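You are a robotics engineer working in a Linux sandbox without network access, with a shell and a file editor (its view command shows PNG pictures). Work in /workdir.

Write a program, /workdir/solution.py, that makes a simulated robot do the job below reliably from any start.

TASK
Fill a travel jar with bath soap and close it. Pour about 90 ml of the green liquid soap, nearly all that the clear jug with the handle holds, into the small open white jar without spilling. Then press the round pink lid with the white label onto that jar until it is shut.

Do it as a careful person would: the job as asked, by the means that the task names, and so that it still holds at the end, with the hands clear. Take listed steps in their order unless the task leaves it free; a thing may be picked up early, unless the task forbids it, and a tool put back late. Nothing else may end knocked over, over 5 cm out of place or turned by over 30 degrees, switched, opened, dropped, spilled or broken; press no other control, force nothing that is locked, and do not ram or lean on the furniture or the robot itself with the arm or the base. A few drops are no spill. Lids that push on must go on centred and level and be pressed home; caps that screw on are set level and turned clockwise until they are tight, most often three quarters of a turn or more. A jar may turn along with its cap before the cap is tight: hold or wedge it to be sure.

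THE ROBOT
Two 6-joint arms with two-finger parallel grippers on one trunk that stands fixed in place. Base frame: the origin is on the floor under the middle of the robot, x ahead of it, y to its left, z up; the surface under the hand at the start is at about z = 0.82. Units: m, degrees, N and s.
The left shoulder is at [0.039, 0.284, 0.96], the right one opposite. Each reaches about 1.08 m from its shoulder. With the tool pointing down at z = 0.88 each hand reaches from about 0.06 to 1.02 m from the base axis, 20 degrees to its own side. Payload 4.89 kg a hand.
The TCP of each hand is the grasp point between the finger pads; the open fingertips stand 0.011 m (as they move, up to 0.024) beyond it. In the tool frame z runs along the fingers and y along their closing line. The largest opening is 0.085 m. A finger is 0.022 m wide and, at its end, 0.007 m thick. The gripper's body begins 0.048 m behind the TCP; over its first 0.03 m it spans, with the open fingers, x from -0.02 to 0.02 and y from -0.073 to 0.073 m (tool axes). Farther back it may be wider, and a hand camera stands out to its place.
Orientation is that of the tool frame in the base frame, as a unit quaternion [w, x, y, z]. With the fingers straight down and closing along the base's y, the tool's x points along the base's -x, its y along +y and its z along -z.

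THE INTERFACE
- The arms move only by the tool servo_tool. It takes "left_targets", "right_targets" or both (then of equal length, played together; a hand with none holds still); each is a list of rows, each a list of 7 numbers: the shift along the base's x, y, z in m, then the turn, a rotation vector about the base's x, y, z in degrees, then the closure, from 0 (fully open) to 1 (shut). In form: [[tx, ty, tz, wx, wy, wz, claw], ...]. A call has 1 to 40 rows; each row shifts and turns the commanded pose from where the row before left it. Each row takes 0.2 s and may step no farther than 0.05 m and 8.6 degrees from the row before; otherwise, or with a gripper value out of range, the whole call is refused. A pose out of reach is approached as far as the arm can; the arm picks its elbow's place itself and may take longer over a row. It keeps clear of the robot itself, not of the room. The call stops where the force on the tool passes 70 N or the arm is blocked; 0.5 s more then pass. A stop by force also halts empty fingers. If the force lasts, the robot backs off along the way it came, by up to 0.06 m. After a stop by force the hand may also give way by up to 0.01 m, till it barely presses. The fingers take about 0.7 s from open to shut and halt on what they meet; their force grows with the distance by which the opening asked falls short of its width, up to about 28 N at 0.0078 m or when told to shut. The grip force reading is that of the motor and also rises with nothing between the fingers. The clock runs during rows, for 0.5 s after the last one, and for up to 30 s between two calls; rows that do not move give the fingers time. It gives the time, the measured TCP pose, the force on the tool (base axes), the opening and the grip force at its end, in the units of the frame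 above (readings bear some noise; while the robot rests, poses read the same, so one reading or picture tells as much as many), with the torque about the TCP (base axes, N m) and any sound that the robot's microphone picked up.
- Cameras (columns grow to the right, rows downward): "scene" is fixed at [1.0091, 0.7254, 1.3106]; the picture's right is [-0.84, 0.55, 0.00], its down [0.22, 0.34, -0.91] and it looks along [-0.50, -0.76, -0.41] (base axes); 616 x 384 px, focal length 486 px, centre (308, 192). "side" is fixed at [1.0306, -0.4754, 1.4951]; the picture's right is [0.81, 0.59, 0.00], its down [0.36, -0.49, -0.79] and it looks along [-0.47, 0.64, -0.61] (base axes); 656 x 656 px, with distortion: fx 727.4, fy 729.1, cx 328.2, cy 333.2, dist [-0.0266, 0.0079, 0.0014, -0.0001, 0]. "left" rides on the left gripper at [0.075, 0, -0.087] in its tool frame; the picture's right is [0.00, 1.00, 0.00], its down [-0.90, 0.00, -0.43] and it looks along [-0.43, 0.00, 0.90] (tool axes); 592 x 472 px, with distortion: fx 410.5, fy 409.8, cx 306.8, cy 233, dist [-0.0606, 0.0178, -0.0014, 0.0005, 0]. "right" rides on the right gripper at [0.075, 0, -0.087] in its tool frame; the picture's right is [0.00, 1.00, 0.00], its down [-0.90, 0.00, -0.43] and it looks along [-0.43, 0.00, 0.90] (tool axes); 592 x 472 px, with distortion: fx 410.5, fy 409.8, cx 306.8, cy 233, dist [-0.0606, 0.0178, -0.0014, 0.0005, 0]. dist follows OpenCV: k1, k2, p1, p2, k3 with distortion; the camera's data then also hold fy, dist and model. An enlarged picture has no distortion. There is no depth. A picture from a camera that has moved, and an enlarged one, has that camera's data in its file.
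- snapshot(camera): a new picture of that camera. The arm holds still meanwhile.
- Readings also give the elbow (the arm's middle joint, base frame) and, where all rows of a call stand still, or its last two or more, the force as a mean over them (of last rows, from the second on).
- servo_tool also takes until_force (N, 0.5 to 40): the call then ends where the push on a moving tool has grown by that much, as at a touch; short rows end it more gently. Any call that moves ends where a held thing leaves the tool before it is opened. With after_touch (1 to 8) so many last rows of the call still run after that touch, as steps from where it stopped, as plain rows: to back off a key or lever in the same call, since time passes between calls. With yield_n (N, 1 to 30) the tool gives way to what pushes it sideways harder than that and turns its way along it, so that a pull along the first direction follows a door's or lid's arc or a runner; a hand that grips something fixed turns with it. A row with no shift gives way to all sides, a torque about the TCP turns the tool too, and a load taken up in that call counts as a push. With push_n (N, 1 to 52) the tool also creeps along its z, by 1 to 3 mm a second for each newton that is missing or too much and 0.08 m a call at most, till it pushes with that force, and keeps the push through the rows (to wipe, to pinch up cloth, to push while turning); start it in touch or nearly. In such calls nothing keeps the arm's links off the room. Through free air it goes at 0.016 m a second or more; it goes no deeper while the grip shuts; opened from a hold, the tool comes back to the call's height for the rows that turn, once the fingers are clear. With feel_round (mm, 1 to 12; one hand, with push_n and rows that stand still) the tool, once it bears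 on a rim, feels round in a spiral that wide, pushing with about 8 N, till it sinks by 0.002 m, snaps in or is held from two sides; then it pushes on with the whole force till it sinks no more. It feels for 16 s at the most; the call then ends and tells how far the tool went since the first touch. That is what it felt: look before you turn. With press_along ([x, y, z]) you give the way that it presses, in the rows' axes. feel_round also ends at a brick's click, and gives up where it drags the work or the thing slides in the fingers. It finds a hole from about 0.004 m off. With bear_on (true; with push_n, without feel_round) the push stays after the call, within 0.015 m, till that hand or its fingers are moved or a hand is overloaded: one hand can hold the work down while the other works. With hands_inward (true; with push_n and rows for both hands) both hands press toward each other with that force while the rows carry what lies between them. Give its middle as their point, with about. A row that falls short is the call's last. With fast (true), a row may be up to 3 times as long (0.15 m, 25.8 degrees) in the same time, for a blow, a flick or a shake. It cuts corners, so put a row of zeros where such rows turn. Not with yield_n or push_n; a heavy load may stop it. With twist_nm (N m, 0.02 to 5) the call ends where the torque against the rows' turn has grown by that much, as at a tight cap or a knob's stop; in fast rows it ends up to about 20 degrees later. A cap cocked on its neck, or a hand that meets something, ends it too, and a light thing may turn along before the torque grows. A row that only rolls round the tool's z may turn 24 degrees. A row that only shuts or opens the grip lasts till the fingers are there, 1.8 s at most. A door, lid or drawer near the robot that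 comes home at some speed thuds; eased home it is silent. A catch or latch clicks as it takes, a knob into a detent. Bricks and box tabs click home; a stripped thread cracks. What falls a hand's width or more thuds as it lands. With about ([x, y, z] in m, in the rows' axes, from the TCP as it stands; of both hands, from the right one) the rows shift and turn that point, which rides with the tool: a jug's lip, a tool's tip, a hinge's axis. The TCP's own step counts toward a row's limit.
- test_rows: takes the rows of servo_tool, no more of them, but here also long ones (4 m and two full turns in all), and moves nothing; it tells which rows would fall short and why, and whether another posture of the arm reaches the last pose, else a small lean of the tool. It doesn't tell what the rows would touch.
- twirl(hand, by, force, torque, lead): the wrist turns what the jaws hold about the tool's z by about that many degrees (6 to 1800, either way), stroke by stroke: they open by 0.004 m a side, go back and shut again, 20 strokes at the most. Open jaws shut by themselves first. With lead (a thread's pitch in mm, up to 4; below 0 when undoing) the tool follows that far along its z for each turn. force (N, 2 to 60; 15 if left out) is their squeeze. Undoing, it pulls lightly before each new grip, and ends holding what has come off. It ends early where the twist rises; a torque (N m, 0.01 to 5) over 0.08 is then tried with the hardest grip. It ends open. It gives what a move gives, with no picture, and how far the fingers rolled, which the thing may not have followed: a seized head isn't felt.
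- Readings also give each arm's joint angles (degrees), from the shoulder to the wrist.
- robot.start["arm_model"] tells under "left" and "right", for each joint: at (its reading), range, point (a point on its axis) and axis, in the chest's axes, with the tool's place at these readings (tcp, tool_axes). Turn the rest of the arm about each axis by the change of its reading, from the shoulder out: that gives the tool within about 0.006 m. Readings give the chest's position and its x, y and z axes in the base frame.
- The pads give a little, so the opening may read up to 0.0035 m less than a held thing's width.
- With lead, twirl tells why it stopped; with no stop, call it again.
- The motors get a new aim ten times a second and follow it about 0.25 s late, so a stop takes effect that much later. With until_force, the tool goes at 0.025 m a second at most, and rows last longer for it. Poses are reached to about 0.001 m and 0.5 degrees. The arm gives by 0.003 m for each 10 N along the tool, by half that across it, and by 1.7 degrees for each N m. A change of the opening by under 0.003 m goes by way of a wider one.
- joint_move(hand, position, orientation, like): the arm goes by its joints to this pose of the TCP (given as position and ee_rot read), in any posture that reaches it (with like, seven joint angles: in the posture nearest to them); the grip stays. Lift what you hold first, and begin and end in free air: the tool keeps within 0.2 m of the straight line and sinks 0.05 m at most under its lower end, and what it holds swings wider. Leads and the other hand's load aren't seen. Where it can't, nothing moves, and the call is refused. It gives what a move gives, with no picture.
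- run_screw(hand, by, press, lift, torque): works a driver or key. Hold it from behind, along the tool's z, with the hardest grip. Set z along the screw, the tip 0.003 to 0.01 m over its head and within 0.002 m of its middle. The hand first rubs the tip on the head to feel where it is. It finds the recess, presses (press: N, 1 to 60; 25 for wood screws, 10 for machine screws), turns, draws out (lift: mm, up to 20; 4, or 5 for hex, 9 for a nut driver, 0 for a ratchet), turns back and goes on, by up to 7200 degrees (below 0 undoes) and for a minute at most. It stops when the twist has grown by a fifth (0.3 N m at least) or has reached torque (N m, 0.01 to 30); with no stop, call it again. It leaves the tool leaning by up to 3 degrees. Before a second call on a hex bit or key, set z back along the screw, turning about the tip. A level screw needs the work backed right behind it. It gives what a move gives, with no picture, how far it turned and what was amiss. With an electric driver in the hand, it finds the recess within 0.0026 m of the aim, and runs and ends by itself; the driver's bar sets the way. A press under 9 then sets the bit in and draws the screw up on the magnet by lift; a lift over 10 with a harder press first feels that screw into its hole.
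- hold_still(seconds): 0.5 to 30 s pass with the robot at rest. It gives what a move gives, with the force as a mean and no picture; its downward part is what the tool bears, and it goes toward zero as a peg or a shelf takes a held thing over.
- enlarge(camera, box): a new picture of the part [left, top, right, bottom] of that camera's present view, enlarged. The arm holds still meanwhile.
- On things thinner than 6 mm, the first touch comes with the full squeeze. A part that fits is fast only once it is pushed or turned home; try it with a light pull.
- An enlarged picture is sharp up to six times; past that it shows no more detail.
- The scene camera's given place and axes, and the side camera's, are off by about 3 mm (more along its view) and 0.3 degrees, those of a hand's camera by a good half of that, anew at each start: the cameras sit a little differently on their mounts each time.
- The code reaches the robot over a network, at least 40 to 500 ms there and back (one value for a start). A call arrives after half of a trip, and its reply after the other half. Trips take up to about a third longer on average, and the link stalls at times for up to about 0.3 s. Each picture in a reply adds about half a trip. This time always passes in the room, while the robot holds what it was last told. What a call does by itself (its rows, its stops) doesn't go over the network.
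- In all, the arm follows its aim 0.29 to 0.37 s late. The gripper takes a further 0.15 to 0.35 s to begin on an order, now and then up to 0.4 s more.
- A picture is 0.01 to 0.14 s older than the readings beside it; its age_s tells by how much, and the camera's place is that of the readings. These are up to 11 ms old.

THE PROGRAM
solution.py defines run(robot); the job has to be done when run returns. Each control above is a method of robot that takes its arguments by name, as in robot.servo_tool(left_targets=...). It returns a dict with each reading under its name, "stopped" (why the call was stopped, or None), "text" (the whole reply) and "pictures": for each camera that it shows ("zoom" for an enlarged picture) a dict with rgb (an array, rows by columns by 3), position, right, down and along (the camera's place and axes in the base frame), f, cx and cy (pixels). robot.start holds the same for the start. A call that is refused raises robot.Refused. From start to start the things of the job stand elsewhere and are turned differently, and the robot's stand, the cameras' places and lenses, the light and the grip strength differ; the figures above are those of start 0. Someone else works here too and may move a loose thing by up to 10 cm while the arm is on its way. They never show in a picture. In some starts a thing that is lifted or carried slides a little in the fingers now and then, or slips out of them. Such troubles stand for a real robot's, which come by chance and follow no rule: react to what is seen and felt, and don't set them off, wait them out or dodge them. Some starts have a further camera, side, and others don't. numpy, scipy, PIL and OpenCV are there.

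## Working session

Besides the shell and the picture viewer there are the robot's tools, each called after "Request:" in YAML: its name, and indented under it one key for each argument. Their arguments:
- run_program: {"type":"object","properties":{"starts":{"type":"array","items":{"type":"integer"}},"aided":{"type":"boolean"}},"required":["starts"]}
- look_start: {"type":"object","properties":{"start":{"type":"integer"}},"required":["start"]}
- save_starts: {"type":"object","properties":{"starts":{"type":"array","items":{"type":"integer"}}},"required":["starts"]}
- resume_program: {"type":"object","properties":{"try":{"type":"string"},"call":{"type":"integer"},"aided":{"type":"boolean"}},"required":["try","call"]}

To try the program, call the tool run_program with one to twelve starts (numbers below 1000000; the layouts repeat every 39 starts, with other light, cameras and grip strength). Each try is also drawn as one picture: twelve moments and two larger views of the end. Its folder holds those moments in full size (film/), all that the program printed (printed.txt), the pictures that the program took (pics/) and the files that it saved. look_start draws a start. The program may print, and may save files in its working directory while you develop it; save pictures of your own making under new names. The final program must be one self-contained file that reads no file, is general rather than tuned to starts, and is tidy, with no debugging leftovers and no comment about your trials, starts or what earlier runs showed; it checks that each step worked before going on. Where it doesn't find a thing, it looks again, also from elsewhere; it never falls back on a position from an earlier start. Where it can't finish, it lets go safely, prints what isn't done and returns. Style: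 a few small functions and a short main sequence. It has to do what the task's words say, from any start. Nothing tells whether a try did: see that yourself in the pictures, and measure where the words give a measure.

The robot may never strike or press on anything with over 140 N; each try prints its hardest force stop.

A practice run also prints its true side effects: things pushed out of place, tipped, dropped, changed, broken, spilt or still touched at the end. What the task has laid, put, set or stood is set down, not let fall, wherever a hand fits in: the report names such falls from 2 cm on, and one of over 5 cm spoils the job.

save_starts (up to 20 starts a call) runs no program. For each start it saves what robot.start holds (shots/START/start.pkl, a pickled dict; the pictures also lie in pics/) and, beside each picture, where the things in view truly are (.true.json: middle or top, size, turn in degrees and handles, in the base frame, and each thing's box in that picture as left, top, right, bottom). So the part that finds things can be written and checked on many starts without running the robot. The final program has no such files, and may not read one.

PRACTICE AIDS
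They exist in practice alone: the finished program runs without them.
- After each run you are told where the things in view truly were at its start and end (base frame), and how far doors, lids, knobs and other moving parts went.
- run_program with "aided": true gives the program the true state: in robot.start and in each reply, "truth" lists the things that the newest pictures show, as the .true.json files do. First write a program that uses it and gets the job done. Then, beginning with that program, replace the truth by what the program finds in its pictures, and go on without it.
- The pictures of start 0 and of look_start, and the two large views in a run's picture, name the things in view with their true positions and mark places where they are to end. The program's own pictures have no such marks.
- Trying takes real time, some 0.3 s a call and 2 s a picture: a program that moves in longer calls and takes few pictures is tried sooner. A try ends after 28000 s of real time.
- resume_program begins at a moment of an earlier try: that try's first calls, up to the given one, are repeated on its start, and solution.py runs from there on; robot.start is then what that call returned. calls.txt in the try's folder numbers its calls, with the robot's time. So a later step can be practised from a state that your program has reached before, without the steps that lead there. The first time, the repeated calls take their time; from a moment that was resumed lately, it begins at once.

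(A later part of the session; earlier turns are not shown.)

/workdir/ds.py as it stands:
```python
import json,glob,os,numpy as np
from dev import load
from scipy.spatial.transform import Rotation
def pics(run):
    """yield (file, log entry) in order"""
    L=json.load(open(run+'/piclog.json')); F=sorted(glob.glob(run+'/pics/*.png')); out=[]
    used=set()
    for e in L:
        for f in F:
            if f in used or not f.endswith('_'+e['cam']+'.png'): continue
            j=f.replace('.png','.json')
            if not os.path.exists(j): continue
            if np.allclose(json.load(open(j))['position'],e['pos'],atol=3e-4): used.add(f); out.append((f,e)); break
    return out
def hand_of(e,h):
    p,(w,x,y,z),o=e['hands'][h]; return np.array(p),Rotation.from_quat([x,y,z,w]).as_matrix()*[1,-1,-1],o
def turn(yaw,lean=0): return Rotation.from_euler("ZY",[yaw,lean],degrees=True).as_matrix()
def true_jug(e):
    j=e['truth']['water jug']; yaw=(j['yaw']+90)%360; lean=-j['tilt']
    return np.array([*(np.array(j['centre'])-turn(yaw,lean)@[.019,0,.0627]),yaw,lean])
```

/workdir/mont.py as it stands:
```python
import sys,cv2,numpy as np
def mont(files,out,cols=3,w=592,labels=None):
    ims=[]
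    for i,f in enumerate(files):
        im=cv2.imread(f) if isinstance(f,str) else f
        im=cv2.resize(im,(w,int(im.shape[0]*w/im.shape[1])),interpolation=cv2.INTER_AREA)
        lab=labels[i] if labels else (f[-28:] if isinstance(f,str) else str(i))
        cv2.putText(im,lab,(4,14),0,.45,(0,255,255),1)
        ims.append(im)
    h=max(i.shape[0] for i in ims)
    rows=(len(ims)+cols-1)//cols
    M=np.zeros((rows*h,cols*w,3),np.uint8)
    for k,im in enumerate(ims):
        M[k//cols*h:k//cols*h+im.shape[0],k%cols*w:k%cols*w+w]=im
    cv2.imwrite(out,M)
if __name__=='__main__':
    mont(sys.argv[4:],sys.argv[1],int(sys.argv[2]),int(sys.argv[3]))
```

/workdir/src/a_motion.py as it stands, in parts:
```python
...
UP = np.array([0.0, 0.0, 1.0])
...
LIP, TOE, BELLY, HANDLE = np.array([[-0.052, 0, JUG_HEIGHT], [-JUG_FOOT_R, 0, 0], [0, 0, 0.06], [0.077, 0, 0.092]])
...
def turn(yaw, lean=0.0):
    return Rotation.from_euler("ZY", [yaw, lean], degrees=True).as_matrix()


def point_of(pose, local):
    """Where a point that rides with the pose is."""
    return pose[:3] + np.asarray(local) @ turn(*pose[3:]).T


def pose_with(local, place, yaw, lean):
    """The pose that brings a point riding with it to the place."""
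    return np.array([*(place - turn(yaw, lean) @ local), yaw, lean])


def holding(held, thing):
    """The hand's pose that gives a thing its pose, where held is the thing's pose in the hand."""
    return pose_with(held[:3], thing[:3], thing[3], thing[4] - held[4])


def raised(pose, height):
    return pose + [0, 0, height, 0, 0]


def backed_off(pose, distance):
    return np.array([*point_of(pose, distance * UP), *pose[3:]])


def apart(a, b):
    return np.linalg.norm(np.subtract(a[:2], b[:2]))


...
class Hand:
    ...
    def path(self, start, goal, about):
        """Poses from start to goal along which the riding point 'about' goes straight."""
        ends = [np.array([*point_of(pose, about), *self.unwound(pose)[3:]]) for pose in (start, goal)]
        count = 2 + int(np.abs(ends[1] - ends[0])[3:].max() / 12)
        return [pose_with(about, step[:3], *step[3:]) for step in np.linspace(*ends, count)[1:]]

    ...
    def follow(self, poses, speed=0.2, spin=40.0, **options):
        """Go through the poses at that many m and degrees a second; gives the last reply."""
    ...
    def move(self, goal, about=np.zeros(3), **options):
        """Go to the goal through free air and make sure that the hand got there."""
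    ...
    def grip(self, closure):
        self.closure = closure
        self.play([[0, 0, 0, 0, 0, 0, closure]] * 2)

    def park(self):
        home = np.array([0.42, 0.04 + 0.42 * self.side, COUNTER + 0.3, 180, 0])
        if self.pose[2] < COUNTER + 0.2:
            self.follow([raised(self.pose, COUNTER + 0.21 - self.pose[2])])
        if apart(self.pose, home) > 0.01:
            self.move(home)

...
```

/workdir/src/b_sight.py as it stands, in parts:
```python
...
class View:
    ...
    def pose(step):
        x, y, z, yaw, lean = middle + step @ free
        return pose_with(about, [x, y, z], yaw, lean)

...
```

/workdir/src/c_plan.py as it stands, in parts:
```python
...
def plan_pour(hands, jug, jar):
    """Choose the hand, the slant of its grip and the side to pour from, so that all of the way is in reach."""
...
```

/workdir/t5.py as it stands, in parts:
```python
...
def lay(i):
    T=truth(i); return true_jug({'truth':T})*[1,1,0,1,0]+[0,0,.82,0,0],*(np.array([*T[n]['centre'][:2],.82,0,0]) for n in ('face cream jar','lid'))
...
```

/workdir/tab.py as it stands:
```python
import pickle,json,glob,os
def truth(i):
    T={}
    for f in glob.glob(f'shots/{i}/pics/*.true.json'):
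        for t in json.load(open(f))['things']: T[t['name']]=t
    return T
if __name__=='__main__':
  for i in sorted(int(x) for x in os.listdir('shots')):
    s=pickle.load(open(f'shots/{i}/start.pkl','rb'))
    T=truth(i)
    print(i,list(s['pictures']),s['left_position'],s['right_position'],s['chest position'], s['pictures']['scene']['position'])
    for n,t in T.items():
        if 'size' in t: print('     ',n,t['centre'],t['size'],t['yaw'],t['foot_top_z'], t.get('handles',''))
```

View /tmp/m.png

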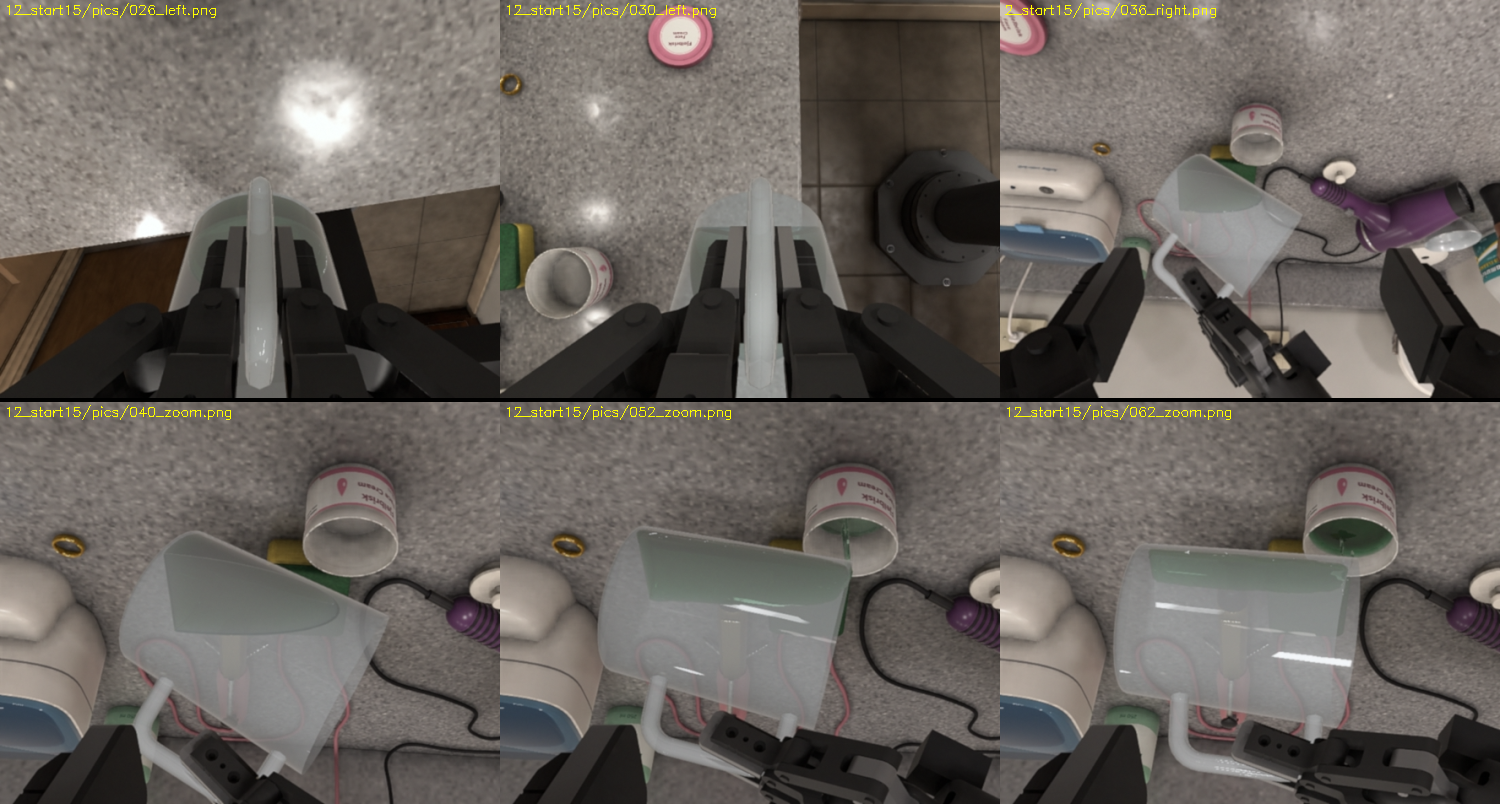

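```bash
cd /workdir && cat t5.py | head -30; python - <<'E'
from t5 import *
import json,glob
for i in range(27):
    L=lay(i); jug,jar,lid=L[:3]
    p=plan_pour(hands,jug,jar)
    s=f"{i:2d} jug-lid {(jug-lid)[:2].round(2)} jar-lid {(jar-lid)[:2].round(2)} lid {lid[:2].round(2)} yaw {jug[3]:.0f}"
    if p:
        stand=jar[:3]+turn(p.heading)@[.12,0,0]
        line=np.linspace(jug[:3],stand)
        s+=f" {p.hand.name} h{p.heading} sl{-p.held[4]:.0f} len {apart(jug,stand):.2f} jar {min(apart(q,jar) for q in line):.3f} lid {min(apart(q,lid) for q in line):.3f} lid@stand {apart(stand,lid):.2f}"
    print(s)
E
```

```text
exec(''.join(open(f'src/{n}.py').read() for n in ('a_motion','b_sight','c_plan','d_job')))
import pickle,types,time
from tab import truth
from ds import true_jug,pics,load
rb=types.SimpleNamespace(start=pickle.load(open('shots/0/start.pkl','rb')))
hands=(Hand(rb,'left'),Hand(rb,'right'))
def lay(i):
    T=truth(i); return true_jug({'truth':T})*[1,1,0,1,0]+[0,0,.82,0,0],*(np.array([*T[n]['centre'][:2],.82,0,0]) for n in ('face cream jar','lid'))
if __name__=='__main__':
  for i in range(27):
    jug,jar,lid=lay(i); t=time.time()
    p=plan_pour(hands,jug,jar); h=hand_for(hands,jug,lid,jar)
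    print(i,jar[:2],p and (p.hand.name,int(p.held[4]),p.heading,int(p.lookout[3]),int(p.lookout[4]+18)),h and (h.name,int(top_grip(h,LID,lid,jug)[3]),int(top_grip(h,JAR,jar,jug)[3])),end=' ')
    if not p or p.held[4]!=-30:
        H=hands[0]; held=pose_with(HANDLE,np.zeros(3),0,-30); sp=lambda q: int(1000*np.linalg.norm(H.forearm_end(q)-H.shoulder))
        g,a,b=(holding(held,q) for q in (jug,lifted(jug,270),pouring(jar,270,55)))
        print('spans',sp(g),sp(raised(backed_off(g,.07),.05)),sp(a),max(map(sp,H.path(a,b,point_of(held,BELLY)))),[sp(holding(held,pouring(jar,270,t))) for t in (55,71,86,98)],end='')
    print()
  for x,y,l in ((.58,-0.2, -6), (.58,0.25, -6), (.58,-0.05, 8), (.58,0.15, 8), (.58,0.4, 0), (.58,-0.3, 0),(.52,0,0)): print(hands[y<=0].reaches(pose_with(CAMERA, [x, y, COUNTER + 0.52], 180, l)),end=' ')
 0 jug-lid [-0.04  0.48] jar-lid [-0.    0.15] lid [ 0.75 -0.18] yaw 336 left h270 sl15 len 0.45 jar 0.010 lid 0.026 lid@stand 0.03
 1 jug-lid [-0.08  0.39] jar-lid [0.04 0.13] lid [ 0.7  -0.18] yaw 71 left h270 sl30 len 0.40 jar 0.038 lid 0.045 lid@stand 0.05
 2 jug-lid [-0.04  0.17] jar-lid [ 0.14 -0.08] lid [ 0.75 -0.18] yaw 165 right h90 sl30 len 0.23 jar 0.120 lid 0.113 lid@stand 0.14
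 3 jug-lid [-0.06  0.53] jar-lid [-0.08  0.12] lid [ 0.7  -0.13] yaw 71 left h270 sl30 len 0.54 jar 0.004 lid 0.079 lid@stand 0.08
 4 jug-lid [-0.02  0.45] jar-lid [0.07 0.16] lid [ 0.7  -0.18] yaw 179 left h270 sl30 len 0.42 jar 0.027 lid 0.082 lid@stand 0.08
 5 jug-lid [-0.08  0.31] jar-lid [0.09 0.19] lid [ 0.7  -0.18] yaw 285 left h270 sl30 len 0.29 jar 0.069 lid 0.114 lid@stand 0.11
 6 jug-lid [-0.03  0.44] jar-lid [-0.06  0.24] lid [ 0.7  -0.18] yaw 215 left h270 sl30 len 0.32 jar 0.012 lid 0.135 lid@stand 0.14
 7 jug-lid [-0.02  0.55] jar-lid [0.02 0.36] lid [ 0.75 -0.18] yaw 157 left h270 sl30 len 0.32 jar 0.015 lid 0.238 lid@stand 0.24
 8 jug-lid [-0.02  0.41] jar-lid [ 0.12 -0.1 ] lid [ 0.75 -0.13] yaw 167
 9 jug-lid [0.   0.38] jar-lid [-0.08  0.24] lid [ 0.65 -0.13] yaw 188 left h270 sl30 len 0.27 jar 0.034 lid 0.146 lid@stand 0.15
10 jug-lid [-0.04  0.18] jar-lid [0.09 0.22] lid [ 0.65 -0.23] yaw 279 right h90 sl30 len 0.20 jar 0.080 lid 0.189 lid@stand 0.35
11 jug-lid [-0.04  0.51] jar-lid [0.04 0.18] lid [ 0.65 -0.13] yaw 152 left h270 sl30 len 0.46 jar 0.020 lid 0.069 lid@stand 0.07
12 jug-lid [-0.03  0.41] jar-lid [-0.09  0.17] lid [ 0.75 -0.23] yaw 147 left h270 sl30 len 0.36 jar 0.023 lid 0.109 lid@stand 0.11
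13 jug-lid [-0.05  0.38] jar-lid [0.09 0.19] lid [ 0.65 -0.18] yaw 293 left h270 sl30 len 0.34 jar 0.048 lid 0.114 lid@stand 0.11
14 jug-lid [-0.07  0.45] jar-lid [0.04 0.21] lid [ 0.7  -0.23] yaw 300 left h270 sl30 len 0.38 jar 0.034 lid 0.103 lid@stand 0.10
15 jug-lid [-0.08  0.26] jar-lid [0.1  0.26] lid [ 0.7  -0.18] yaw 348 left h270 sl15 len 0.22 jar 0.100 lid 0.170 lid@stand 0.17
16 jug-lid [-0.06  0.28] jar-lid [0.05 0.22] lid [ 0.75 -0.18] yaw 111 left h270 sl30 len 0.21 jar 0.064 lid 0.115 lid@stand 0.12
17 jug-lid [-0.05  0.49] jar-lid [-0.06  0.28] lid [ 0.7  -0.13] yaw 26 left h270 sl30 len 0.33 jar 0.003 lid 0.171 lid@stand 0.17
18 jug-lid [-0.01  0.4 ] jar-lid [-0.01  0.22] lid [ 0.65 -0.23] yaw 140 left h270 sl30 len 0.30 jar 0.002 lid 0.097 lid@stand 0.10
19 jug-lid [-0.05  0.36] jar-lid [-0.04  0.18] lid [ 0.7  -0.18] yaw 184 left h270 sl30 len 0.30 jar 0.005 lid 0.069 lid@stand 0.07
20 jug-lid [-0.04  0.42] jar-lid [0.04 0.13] lid [ 0.65 -0.18] yaw 253 left h270 sl30 len 0.42 jar 0.024 lid 0.044 lid@stand 0.04
21 jug-lid [-0.05  0.17] jar-lid [0.05 0.29] lid [ 0.75 -0.18] yaw 241 left h270 sl30 len 0.10 jar 0.120 lid 0.168 lid@stand 0.17
22 jug-lid [0.01 0.35] jar-lid [-0.09  0.2 ] lid [ 0.65 -0.18] yaw 176 left h270 sl30 len 0.29 jar 0.043 lid 0.123 lid@stand 0.12
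23 jug-lid [0.07 0.35] jar-lid [-0.05  0.3 ] lid [ 0.65 -0.13] yaw 90 left h270 sl30 len 0.21 jar 0.068 lid 0.185 lid@stand 0.18
24 jug-lid [-0.04  0.49] jar-lid [0.1 0.1] lid [ 0.7  -0.18] yaw 134 left h270 sl15 len 0.52 jar 0.031 lid 0.088 lid@stand 0.10
25 jug-lid [-0.01  0.34] jar-lid [0.04 0.11] lid [ 0.65 -0.18] yaw 131 left h270 sl30 len 0.35 jar 0.018 lid 0.040 lid@stand 0.04
26 jug-lid [-0.08  0.28] jar-lid [0.08 0.24] lid [ 0.65 -0.13] yaw 20 left h270 sl30 len 0.23 jar 0.084 lid 0.143 lid@stand 0.14
```

```bash
cd /workdir && for r in 012_start5 008_start8 012_start8 008_start5 008_start23 007_start5 006_start5 012_start0; do echo == $r; grep -A7 -m1 'grip<take_jug' runs/$r/log.txt | grep -v ' fit ' | sed -E 's/q=\[[^]]*\]//; s/follow<//' | tr -s ' ' | cut -c1-260; done
```

```text
== 012_start5
#20 l grip<take_jug<fill_jar t=32.7 p=[0.637, 0.0558, 0.9129] w=0.0097 F=[-0.1, -0.5, 0.7] | jug ([0.623, 0.113, 0.883], -166.0, 0)
#21 l move<carry t=34.0 p=[0.6381, 0.0564, 0.9723] w=0.0097 F=[0.6, 0.8, -1.9] | jug ([0.624, 0.114, 0.942], -166.0, 0)
#22 l look<carry<fill_jar | jug ([0.624, 0.115, 0.942], -166.0, 0)
 jug_slipped False held [0. 0. 0.] -30.0 true [-1.5 1.1 -2. ] -29.9 tilt 0 (1.5s)
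#23 l move<carry t=38.1 p=[0.6183, 0.1004, 1.0682] w=0.0001 F=[-0.2, 0.1, -1.8] ['stopped in row 8 (left hand): the held thing left the tool; the commanded pose is now the measured o'] | jug ([0.661, 0.081, 0.884], -170.0, 86)
#24 l grip t=40.0 p=[0.6181, 0.1003, 1.0684] w=0.0517 F=[-0.2, 0.7, -0.7] | jug ([0.735, 0.088, 0.858], -4.0, 86) | jar ([0.789, 0.012, 0.845], 2.0, 0)
== 008_start8
#37 l grip<take_jug<fill_jar t=64.3 p=[0.6574, 0.2938, 0.9116] w=0.0096 F=[-0.3, -0.4, 0.3] | jug ([0.714, 0.28, 0.883], 76.0, 0)
#38 l move<carry t=65.8 p=[0.6577, 0.2924, 0.9724] w=0.0096 F=[-0.5, -0.6, -2.2] | jug ([0.711, 0.28, 0.935], 77.0, 7)
#39 l look<carry<fill_jar
 jug_slipped True held [-2. -1. 0.8] -37.2 true [-0. -0.1 -1.4] -36.8 tilt 7 (1.9s)
#40 l move<carry t=68.9 p=[0.6586, 0.2913, 0.9697] w=0.0096 F=[0.4, -0.6, -1.4] | jug ([0.716, 0.278, 0.94], 77.0, 0)
#41 l look<carry<fill_jar
== 012_start8
#41 l grip<take_jug<fill_jar t=66.7 p=[0.6574, 0.2928, 0.9117] w=0.0096 F=[-0.1, 0.7, 0.6] 
#42 l move<carry t=68.2 p=[0.658, 0.2921, 0.9717] w=0.01 F=[0.3, 0.0, -1.7] | jug ([0.696, 0.284, 0.901], 77.0, 14)
#43 l look<carry<fill_jar
 jug_slipped True held [ 16.4 -0.9 -22.9] -47.4 true [ 22.9 -0.7 -19.5] -43.5 tilt 14 (2.1s)
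#44 l move<carry t=71.9 p=[0.6638, 0.2893, 0.9717] w=0.01 F=[0.0, -0.7, -2.0] | jug ([0.716, 0.278, 0.911], 77.0, 1)
#45 l look<carry<fill_jar
== 008_start5
#20 l grip<take_jug<fill_jar t=30.8 p=[0.637, 0.0568, 0.9132] w=0.0097 F=[0.9, -0.3, 0.7] | jug ([0.623, 0.113, 0.883], -166.0, 0)
#21 l move<carry t=32.2 p=[0.6375, 0.0556, 0.9727] w=0.0099 F=[0.0, -1.0, 2.0] | jug ([0.629, 0.093, 0.894], -165.0, 13)
#22 l look<carry<fill_jar
 jug_slipped True held [ 21.7 2.2 -23.4] -46.8 true [ 28.5 1.5 -26.4] -42.8 tilt 13 (3.0s)
#23 l move<carry t=36.9 p=[0.6356, 0.0536, 1.0028] w=0.0099 F=[0.7, -0.7, -1.0] | jug ([0.628, 0.086, 0.92], -165.0, 24)
#24 l look<carry<fill_jar
== 008_start23
#20 l grip<take_jug<fill_jar t=33.1 p=[0.7188, 0.2955, 0.9118] w=0.0097 F=[0.5, 0.9, -0.1] | jug ([0.72, 0.24, 0.883], 1.0, 0)
#21 l move<carry t=34.6 p=[0.7206, 0.2948, 0.972] w=0.01 F=[0.3, -0.5, -2.3] | jug ([0.721, 0.256, 0.904], 0.0, 14)
#22 l look<carry<fill_jar
 jug_slipped True held [ 17.7 -0.6 -17.4] -45.0 true [ 21.7 -0.2 -17. ] -43.9 tilt 14 (2.3s)
#23 l move<carry t=38.7 p=[0.7204, 0.2969, 0.9971] w=0.01 F=[0.6, -0.5, -1.4] | jug ([0.721, 0.242, 0.942], 0.0, 1)
#24 l look<carry<fill_jar
== 007_start5
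#19 l grip<take_jug<fill_jar t=32.0 p=[0.6384, 0.0564, 0.9103] w=0.0097 F=[-0.6, -0.3, 0.3] 
#20 l move<carry t=33.5 p=[0.6368, 0.0562, 0.9711] w=0.0101 F=[-1.2, -0.3, -1.5] | jug ([0.628, 0.091, 0.899], -166.0, 16)
#21 l look<carry<fill_jar
 jug_slipped True held [ 21.6 1.4 -19.4] -46.8 true [ 24.1 0.3 -18.4] -45.8 tilt 16 (2.4s)
#22 l move<carry t=37.4 p=[0.6369, 0.0551, 1.0014] w=0.0101 F=[-1.2, -0.4, -1.5] | jug ([0.623, 0.109, 0.943], -165.0, 0)
#23 l look<carry<fill_jar
== 006_start5
== 012_start0
#19 l grip<take_jug<fill_jar t=35.2 p=[0.781, 0.2631, 0.9121] w=0.0101 F=[0.7, -0.8, 0.2] 
#20 l move<carry t=36.7 p=[0.7807, 0.2618, 0.9714] w=0.0101 F=[0.0, -0.3, -1.5] | jug ([0.74, 0.279, 0.906], -113.0, 37)
#21 l look<carry<fill_jar
 jug_slipped True held [-11.7 1.7 -8.4] -49.9 true [-13.1 -0.1 -10.9] -52.2 tilt 37 (1.8s)
#22 l move<carry t=40.1 p=[0.7505, 0.2742, 1.0134] w=0.0101 F=[0.2, 0.2, -1.6] | jug ([0.702, 0.295, 0.954], -114.0, 30)
#23 l look<carry<fill_jar | jug ([0.702, 0.296, 0.953], -114.0, 30)grep: runs/006_start5/log.txt: No such file or directory
```

```bash
cd /workdir && cp -r src old/src_012 && cat > x3.py <<'E'

L=open('log.txt','w')
def log(*a): print(*a,file=L,flush=True)
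T={}
_read=Hand.read
def read(s,r):
    for t in r.get('truth') or []: T[t['name']]=t
    s.r=r; return _read(s,r)
Hand.read=read
def snap(rb,c):
    for t in rb.snapshot(camera=c).get('truth') or []: T[t['name']]=t
def note(s,tag):
    j=T['water jug']; ex=[l[:70] for l in s.r['text'].split('\n') if not l.startswith(('left_','right_','chest','time_s','left joints','right joints'))]
    J=pose_with([.019,0,.0627],np.array(j['centre']),s.pose[3],-j['tilt'])
    log(tag,s.r['time_s'],'tcp in jug',((s.pose[:3]-J[:3])@turn(*J[3:])*1e3).round(1).tolist(),'slant',round(s.pose[4]+j['tilt'],1),'tilt',j['tilt'],'dyaw',round((j['yaw']+90-s.pose[3]+180)%360-180),'w',s.opening,'f',s.r[s.name+'_finger_force'],'F',s.r[s.name+'_wrist_force'],ex or '')
def run(rb):
    h,o=Hand(rb,'left'),Hand(rb,'right'); o.park()
    for GRIP,SLANT in CONFIGS:
        h.park(); snap(rb,'scene'); j=T['water jug']; yaw=j['yaw']+90
        log('==',GRIP,SLANT)
        if j['tilt']>5 or j['centre'][2]<.8: log('fallen'); return
        jug=np.array([*(np.array(j['centre'])-turn(yaw)@[.019,0,.0627]),yaw,0]); jug[2]=.82
        held=pose_with(np.array(GRIP),np.zeros(3),0,-SLANT)
        g=holding(held,jug); h.closure=.4; B=point_of(held,BELLY)
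        h.move(raised(backed_off(g,.07),.05)); h.move(backed_off(g,.07)); h.follow([g],speed=.025,until_force=6); note(h,'at')
        h.grip(1.); snap(rb,'left'); note(h,'grip')
        def go(j,tag): h.follow(h.path(h.pose,holding(held,j),B),speed=.1,spin=30); note(h,tag)
        go(raised(jug,.06),'up'); snap(rb,'left')
        for t in (45,70): go(pose_with(BELLY,jug[:3]+.13*UP,270,-t),f'tilt{t}')
        snap(rb,'left')
        go(raised(jug,.06),'up'); go(raised(jug,.02),'up')
        h.follow([raised(g,-.015)],speed=.02,until_force=3); note(h,'touch'); h.grip(.4); h.move(backed_off(h.pose,.08)); note(h,'down')
E
(cat src/a_motion.py src/b_sight.py; echo 'CONFIGS=[([.0725,0,.096],30),([.069,0,.096],20),([.069,0,.092],20),([.0725,0,.085],30),([.066,0,.084],10)]'; cat x3.py) > solution.py
```

```text
(no output)
```

Request:
run_program:
  starts: [5]
  aided: true

```text
start 5: the program ran to its end; ended at 158 s after 90 calls; force stops 0; side effects: none; picture: runs/013_start5/film.png
truly, at the start (base frame, m): water jug middle [0.623, 0.114, 0.883], turned -165.0 degrees; face cream jar middle [0.788, 0.013, 0.845], turned 2.0 degrees; lid middle [0.7, -0.18, 0.825], turned 0.0 degrees
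truly, at the end (base frame, m): water jug middle [0.623, 0.104, 0.883], turned -164.0 degrees; face cream jar middle [0.788, 0.013, 0.845], turned 2.0 degrees; lid middle [0.7, -0.18, 0.825], turned 0.0 degrees; sponge middle [0.9, 0.06, 0.836]; hand towel middle [0.33, -0.666, 1.06], its own corners [[0.519, -0.655, 0.871], [0.143, -0.661, 0.874], [0.145, -0.685, 0.902], [0.504, -0.682, 0.905]], 5% lying open; sink stopper middle [0.87, 0.215, 0.835], turned 0.0 degrees; gold ring middle [0.89, -0.13, 0.823], turned 0.0 degrees; curling iron clamp middle [1.004, 0.0, 0.869], turned to -0.0 degrees (shut 0.0, open 18.0); jewelry cleaner start key middle [0.94, -0.208, 0.87], slid to -0.0 (shut 0.0, open 0.002); curling iron middle [1.025, 0.0, 0.843], turned -180.0 degrees
truly, parts that move: curling iron clamp turns from 0 (shut) to 18 (open) degrees: -0 at the start, -0 to -0 on the way, -0 at the end; hair dryer switch slides from 0 (shut) to 12 (open) mm: -0 at the start, -0 to -0 on the way, -0 at the end; jewelry cleaner start key slides from 0 (shut) to 2 (open) mm: -0 at the start, -0 to -0 on the way, -0 at the end; makeup drawer slides from 0 (shut) to 370 (open) mm: 0 at the start, 0 to 0 on the way, 0 at the end; hair drawer slides from 0 (shut) to 370 (open) mm: 0 at the start, 0 to 0 on the way, 0 at the end
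```

```bash
cd /workdir && cat runs/013_start5/log.txt | cut -c1-190; python mont.py /tmp/m.png 3 420 $(ls runs/013_start5/pics/*_left.png | tail -n +2)
```

```text
== [0.0725, 0, 0.096] 30
at 13.1 tcp in jug [71.2, -0.7, 95.4] slant 29.6 tilt 0 dyaw 0 w 0.0509 f 0.1 F [-0.4, 0.5, -0.2] 
grip 14.9 tcp in jug [70.3, -0.4, 95.7] slant 29.6 tilt 0 dyaw -1 w 0.0092 f 21.7 F [0.5, 0.2, 0.3] 
up 16.5 tcp in jug [71.6, -0.3, 94.9] slant 30.8 tilt 1 dyaw 0 w 0.0092 f 21.9 F [-0.4, -0.1, -1.7] 
tilt45 18.9 tcp in jug [71.2, -0.6, 97.1] slant 33.5 tilt 48 dyaw 0 w 0.0092 f 22.1 F [-0.4, 1.3, -0.8] 
tilt70 20.8 tcp in jug [70.6, 0.1, 97.1] slant 33.0 tilt 73 dyaw 0 w 0.0092 f 22.0 F [-0.5, 0.5, -1.4] 
up 24.0 tcp in jug [74.5, -0.4, 98.9] slant 32.5 tilt 3 dyaw 0 w 0.0097 f 21.4 F [-0.4, -0.2, -1.7] 
up 25.0 tcp in jug [73.9, 0.2, 99.1] slant 32.3 tilt 2 dyaw 0 w 0.0097 f 21.8 F [-0.7, 1.4, -2.6] 
touch 26.7 tcp in jug [74.1, -0.3, 98.8] slant 32.2 tilt 2 dyaw 0 w 0.0097 f 22.2 F [-0.1, 0.4, -2.6] ['stopped in row 6 (left hand): the force on the tool changed by as much']
down 29.5 tcp in jug [110.3, -1.3, 171.0] slant 29.9 tilt 0 dyaw 0 w 0.0516 f 0.1 F [-0.2, -0.5, 0.0] 
== [0.069, 0, 0.096] 20
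at 43.8 tcp in jug [71.7, -0.0, 96.9] slant 19.7 tilt 0 dyaw 0 w 0.0512 f 0.1 F [-0.8, 0.3, 1.0] 
grip 45.7 tcp in jug [71.8, 0.0, 96.9] slant 19.7 tilt 0 dyaw 0 w 0.0091 f 21.9 F [-0.2, -0.3, 0.0] 
up 47.3 tcp in jug [72.6, 0.6, 96.8] slant 20.0 tilt 0 dyaw 0 w 0.0091 f 21.9 F [-0.2, 0.1, -1.6] 
tilt45 49.6 tcp in jug [72.3, 1.3, 97.3] slant 19.9 tilt 45 dyaw 0 w 0.0091 f 21.4 F [0.6, 0.9, -2.7] 
tilt70 51.5 tcp in jug [71.5, -0.0, 97.8] slant 19.3 tilt 69 dyaw 0 w 0.0091 f 21.7 F [0.2, -0.4, -1.7] 
up 54.8 tcp in jug [72.4, 0.6, 97.6] slant 22.7 tilt 3 dyaw 0 w 0.0091 f 22.2 F [-0.2, -0.5, -1.2] 
up 56.1 tcp in jug [72.3, 0.4, 97.6] slant 22.8 tilt 3 dyaw 0 w 0.0091 f 21.9 F [0.0, -0.7, -2.0] 
touch 57.7 tcp in jug [71.8, 0.1, 98.2] slant 21.8 tilt 2 dyaw 0 w 0.0091 f 21.8 F [0.6, -0.4, -2.9] ['stopped in row 5 (left hand): the force on the tool changed by as much']
down 60.4 tcp in jug [96.8, 1.8, 176.7] slant 20.0 tilt 0 dyaw 0 w 0.0507 f 0.1 F [0.1, 0.2, 0.5] 
== [0.069, 0, 0.092] 20
at 74.8 tcp in jug [70.0, 0.4, 91.3] slant 20.0 tilt 0 dyaw 0 w 0.0507 f 0.1 F [-0.5, 1.1, 0.8] 
grip 76.7 tcp in jug [70.0, 0.6, 91.3] slant 19.9 tilt 0 dyaw 0 w 0.0096 f 21.2 F [-0.3, -0.2, 0.3] 
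up 78.3 tcp in jug [69.7, 0.4, 90.9] slant 20.9 tilt 1 dyaw 0 w 0.0096 f 21.2 F [-0.2, -0.2, -2.7] 
tilt45 80.7 tcp in jug [69.7, -0.5, 92.0] slant 21.2 tilt 46 dyaw 0 w 0.0096 f 21.5 F [-0.1, 1.0, -0.8] 
tilt70 82.6 tcp in jug [69.5, 0.7, 92.0] slant 21.0 tilt 71 dyaw 0 w 0.0096 f 21.5 F [-0.6, 0.0, -2.2] 
up 85.8 tcp in jug [69.4, 0.2, 92.6] slant 21.7 tilt 2 dyaw 0 w 0.0096 f 21.0 F [-0.3, -0.1, -2.1] 
up 87.0 tcp in jug [69.6, -0.1, 91.8] slant 22.1 tilt 2 dyaw 0 w 0.0096 f 21.3 F [0.4, 0.2, -0.8] 
touch 88.9 tcp in jug [69.8, 0.1, 91.9] slant 21.1 tilt 1 dyaw 0 w 0.0096 f 21.0 F [1.5, -0.3, -1.2] ['stopped in row 6 (left hand): the force on the tool changed by as much']
down 91.9 tcp in jug [94.8, -0.5, 170.5] slant 20.0 tilt 0 dyaw 0 w 0.0514 f 0.0 F [-0.2, 0.0, 0.2] 
== [0.0725, 0, 0.085] 30
at 106.3 tcp in jug [72.8, 1.2, 83.2] slant 30.2 tilt 0 dyaw 0 w 0.0514 f 0.1 F [0.1, -0.7, 0.3] 
grip 108.2 tcp in jug [72.5, 1.4, 83.3] slant 30.2 tilt 0 dyaw 1 w 0.0096 f 21.9 F [0.5, -0.6, -0.2] 
up 109.8 tcp in jug [72.2, 1.4, 84.5] slant 30.1 tilt 0 dyaw 1 w 0.0096 f 21.5 F [-0.8, 0.2, -2.7] 
tilt45 112.2 tcp in jug [72.3, 1.4, 83.7] slant 30.8 tilt 46 dyaw 0 w 0.0096 f 21.7 F [-0.3, 0.1, -1.9] 
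tilt70 114.1 tcp in jug [71.8, 0.8, 84.0] slant 30.2 tilt 70 dyaw 0 w 0.0096 f 21.8 F [-0.2, 0.2, -0.7] 
up 117.3 tcp in jug [72.8, 1.0, 83.7] slant 31.6 tilt 2 dyaw 1 w 0.0096 f 21.8 F [0.7, 1.3, -2.6] 
up 118.6 tcp in jug [72.8, 0.3, 83.8] slant 31.3 tilt 1 dyaw 0 w 0.0096 f 20.9 F [-0.5, 0.1, -1.4] 
touch 120.5 tcp in jug [72.9, 0.7, 83.8] slant 31.0 tilt 1 dyaw 1 w 0.0096 f 21.7 F [0.1, 0.4, -2.3] ['stopped in row 7 (left hand): the force on the tool changed by as much']
down 124.1 tcp in jug [111.7, -2.1, 156.8] slant 30.1 tilt 0 dyaw 1 w 0.0512 f 0.0 F [-0.5, -0.2, -0.2] 
== [0.066, 0, 0.084] 10
at 139.4 tcp in jug [66.7, 2.3, 82.7] slant 9.8 tilt 0 dyaw 0 w 0.051 f 0.0 F [-0.2, 0.7, 0.4] 
grip 141.4 tcp in jug [65.1, -0.6, 82.8] slant 9.8 tilt 0 dyaw 0 w 0.0054 f 18.7 F [-0.5, 0.8, -0.1] 
up 143.1 tcp in jug [64.0, 0.2, 83.7] slant 13.9 tilt 4 dyaw 0 w 0.0054 f 18.3 F [-0.4, 1.2, -2.2] 
tilt45 146.5 tcp in jug [63.9, -0.7, 84.8] slant 13.2 tilt 48 dyaw 0 w 0.0054 f 18.6 F [1.2, -0.2, -2.0] 
tilt70 148.4 tcp in jug [63.7, -0.1, 84.1] slant 13.9 tilt 74 dyaw 0 w 0.0054 f 18.9 F [-1.4, 0.6, -2.0] 
up 151.9 tcp in jug [64.7, 0.2, 84.0] slant 14.0 tilt 4 dyaw 0 w 0.0054 f 18.2 F [0.1, 0.8, -2.2] 
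up 153.4 tcp in jug [63.9, 0.1, 84.4] slant 13.2 tilt 3 dyaw 0 w 0.0054 f 18.7 F [0.5, -0.4, -2.0] 
touch 155.0 tcp in jug [64.7, 0.2, 84.5] slant 12.2 tilt 2 dyaw 0 w 0.0054 f 18.5 F [-0.9, 1.1, -1.7] ['stopped in row 5 (left hand): the force on the tool changed by as much']
down 157.8 tcp in jug [74.4, -0.5, 169.5] slant 10.0 tilt 0 dyaw 0 w 0.0509 f 0.1 F [-1.2, -0.2, -1.2] 
```

View /tmp/m.png

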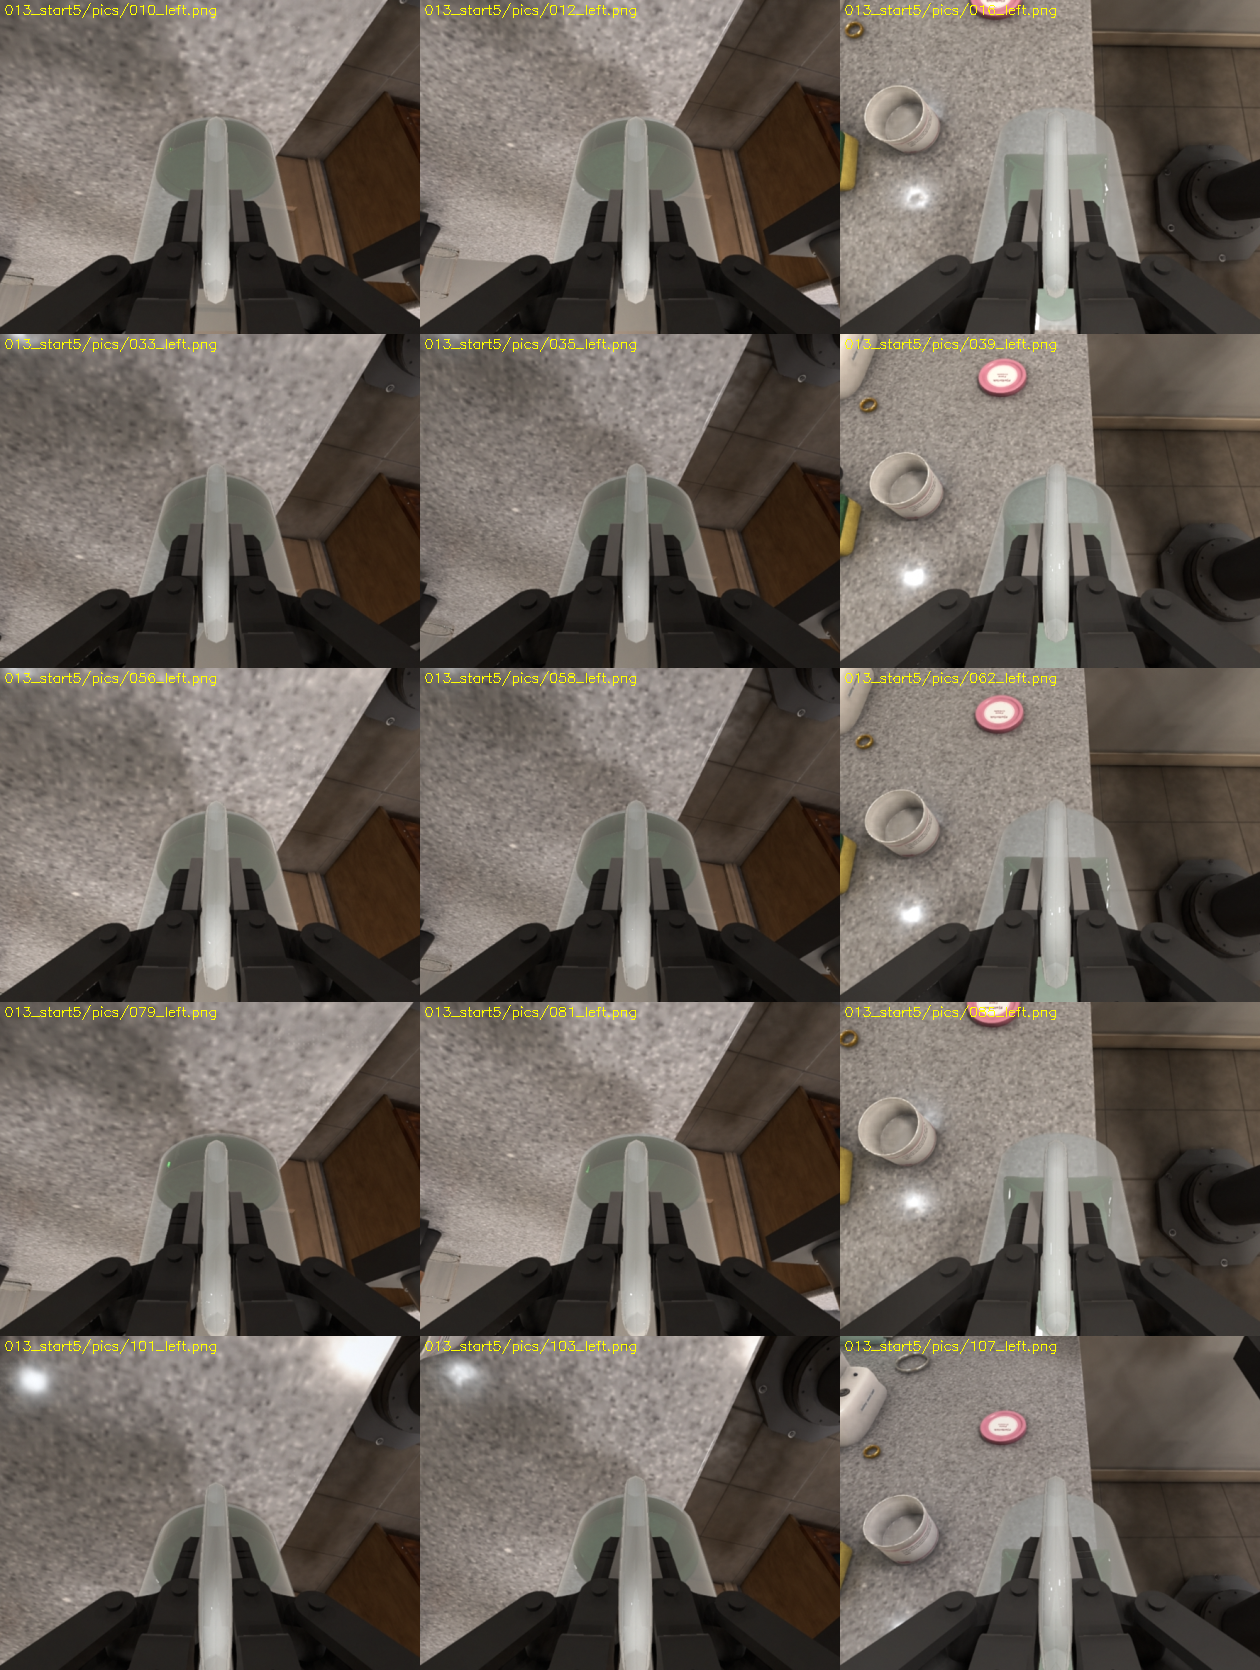

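```bash
cd /workdir && sed -i "s/; snap(rb,'left'); note(h,'grip')/; note(h,'grip')/; s/go(raised(jug,.06),'up'); snap(rb,'left')/go(raised(jug,.06),'up')/" x3.py && (cat src/a_motion.py src/b_sight.py; echo 'CONFIGS=[([.065,0,.083],12),([.065,0,.083],15),([.063,0,.083],12),([.067,0,.083],12),([.061,0,.083],12),([.069,0,.083],12),([.063,0,.083],15),([.065,0,.083],8)]'; cat x3.py) > solution.py
```

```text
(no output)
```

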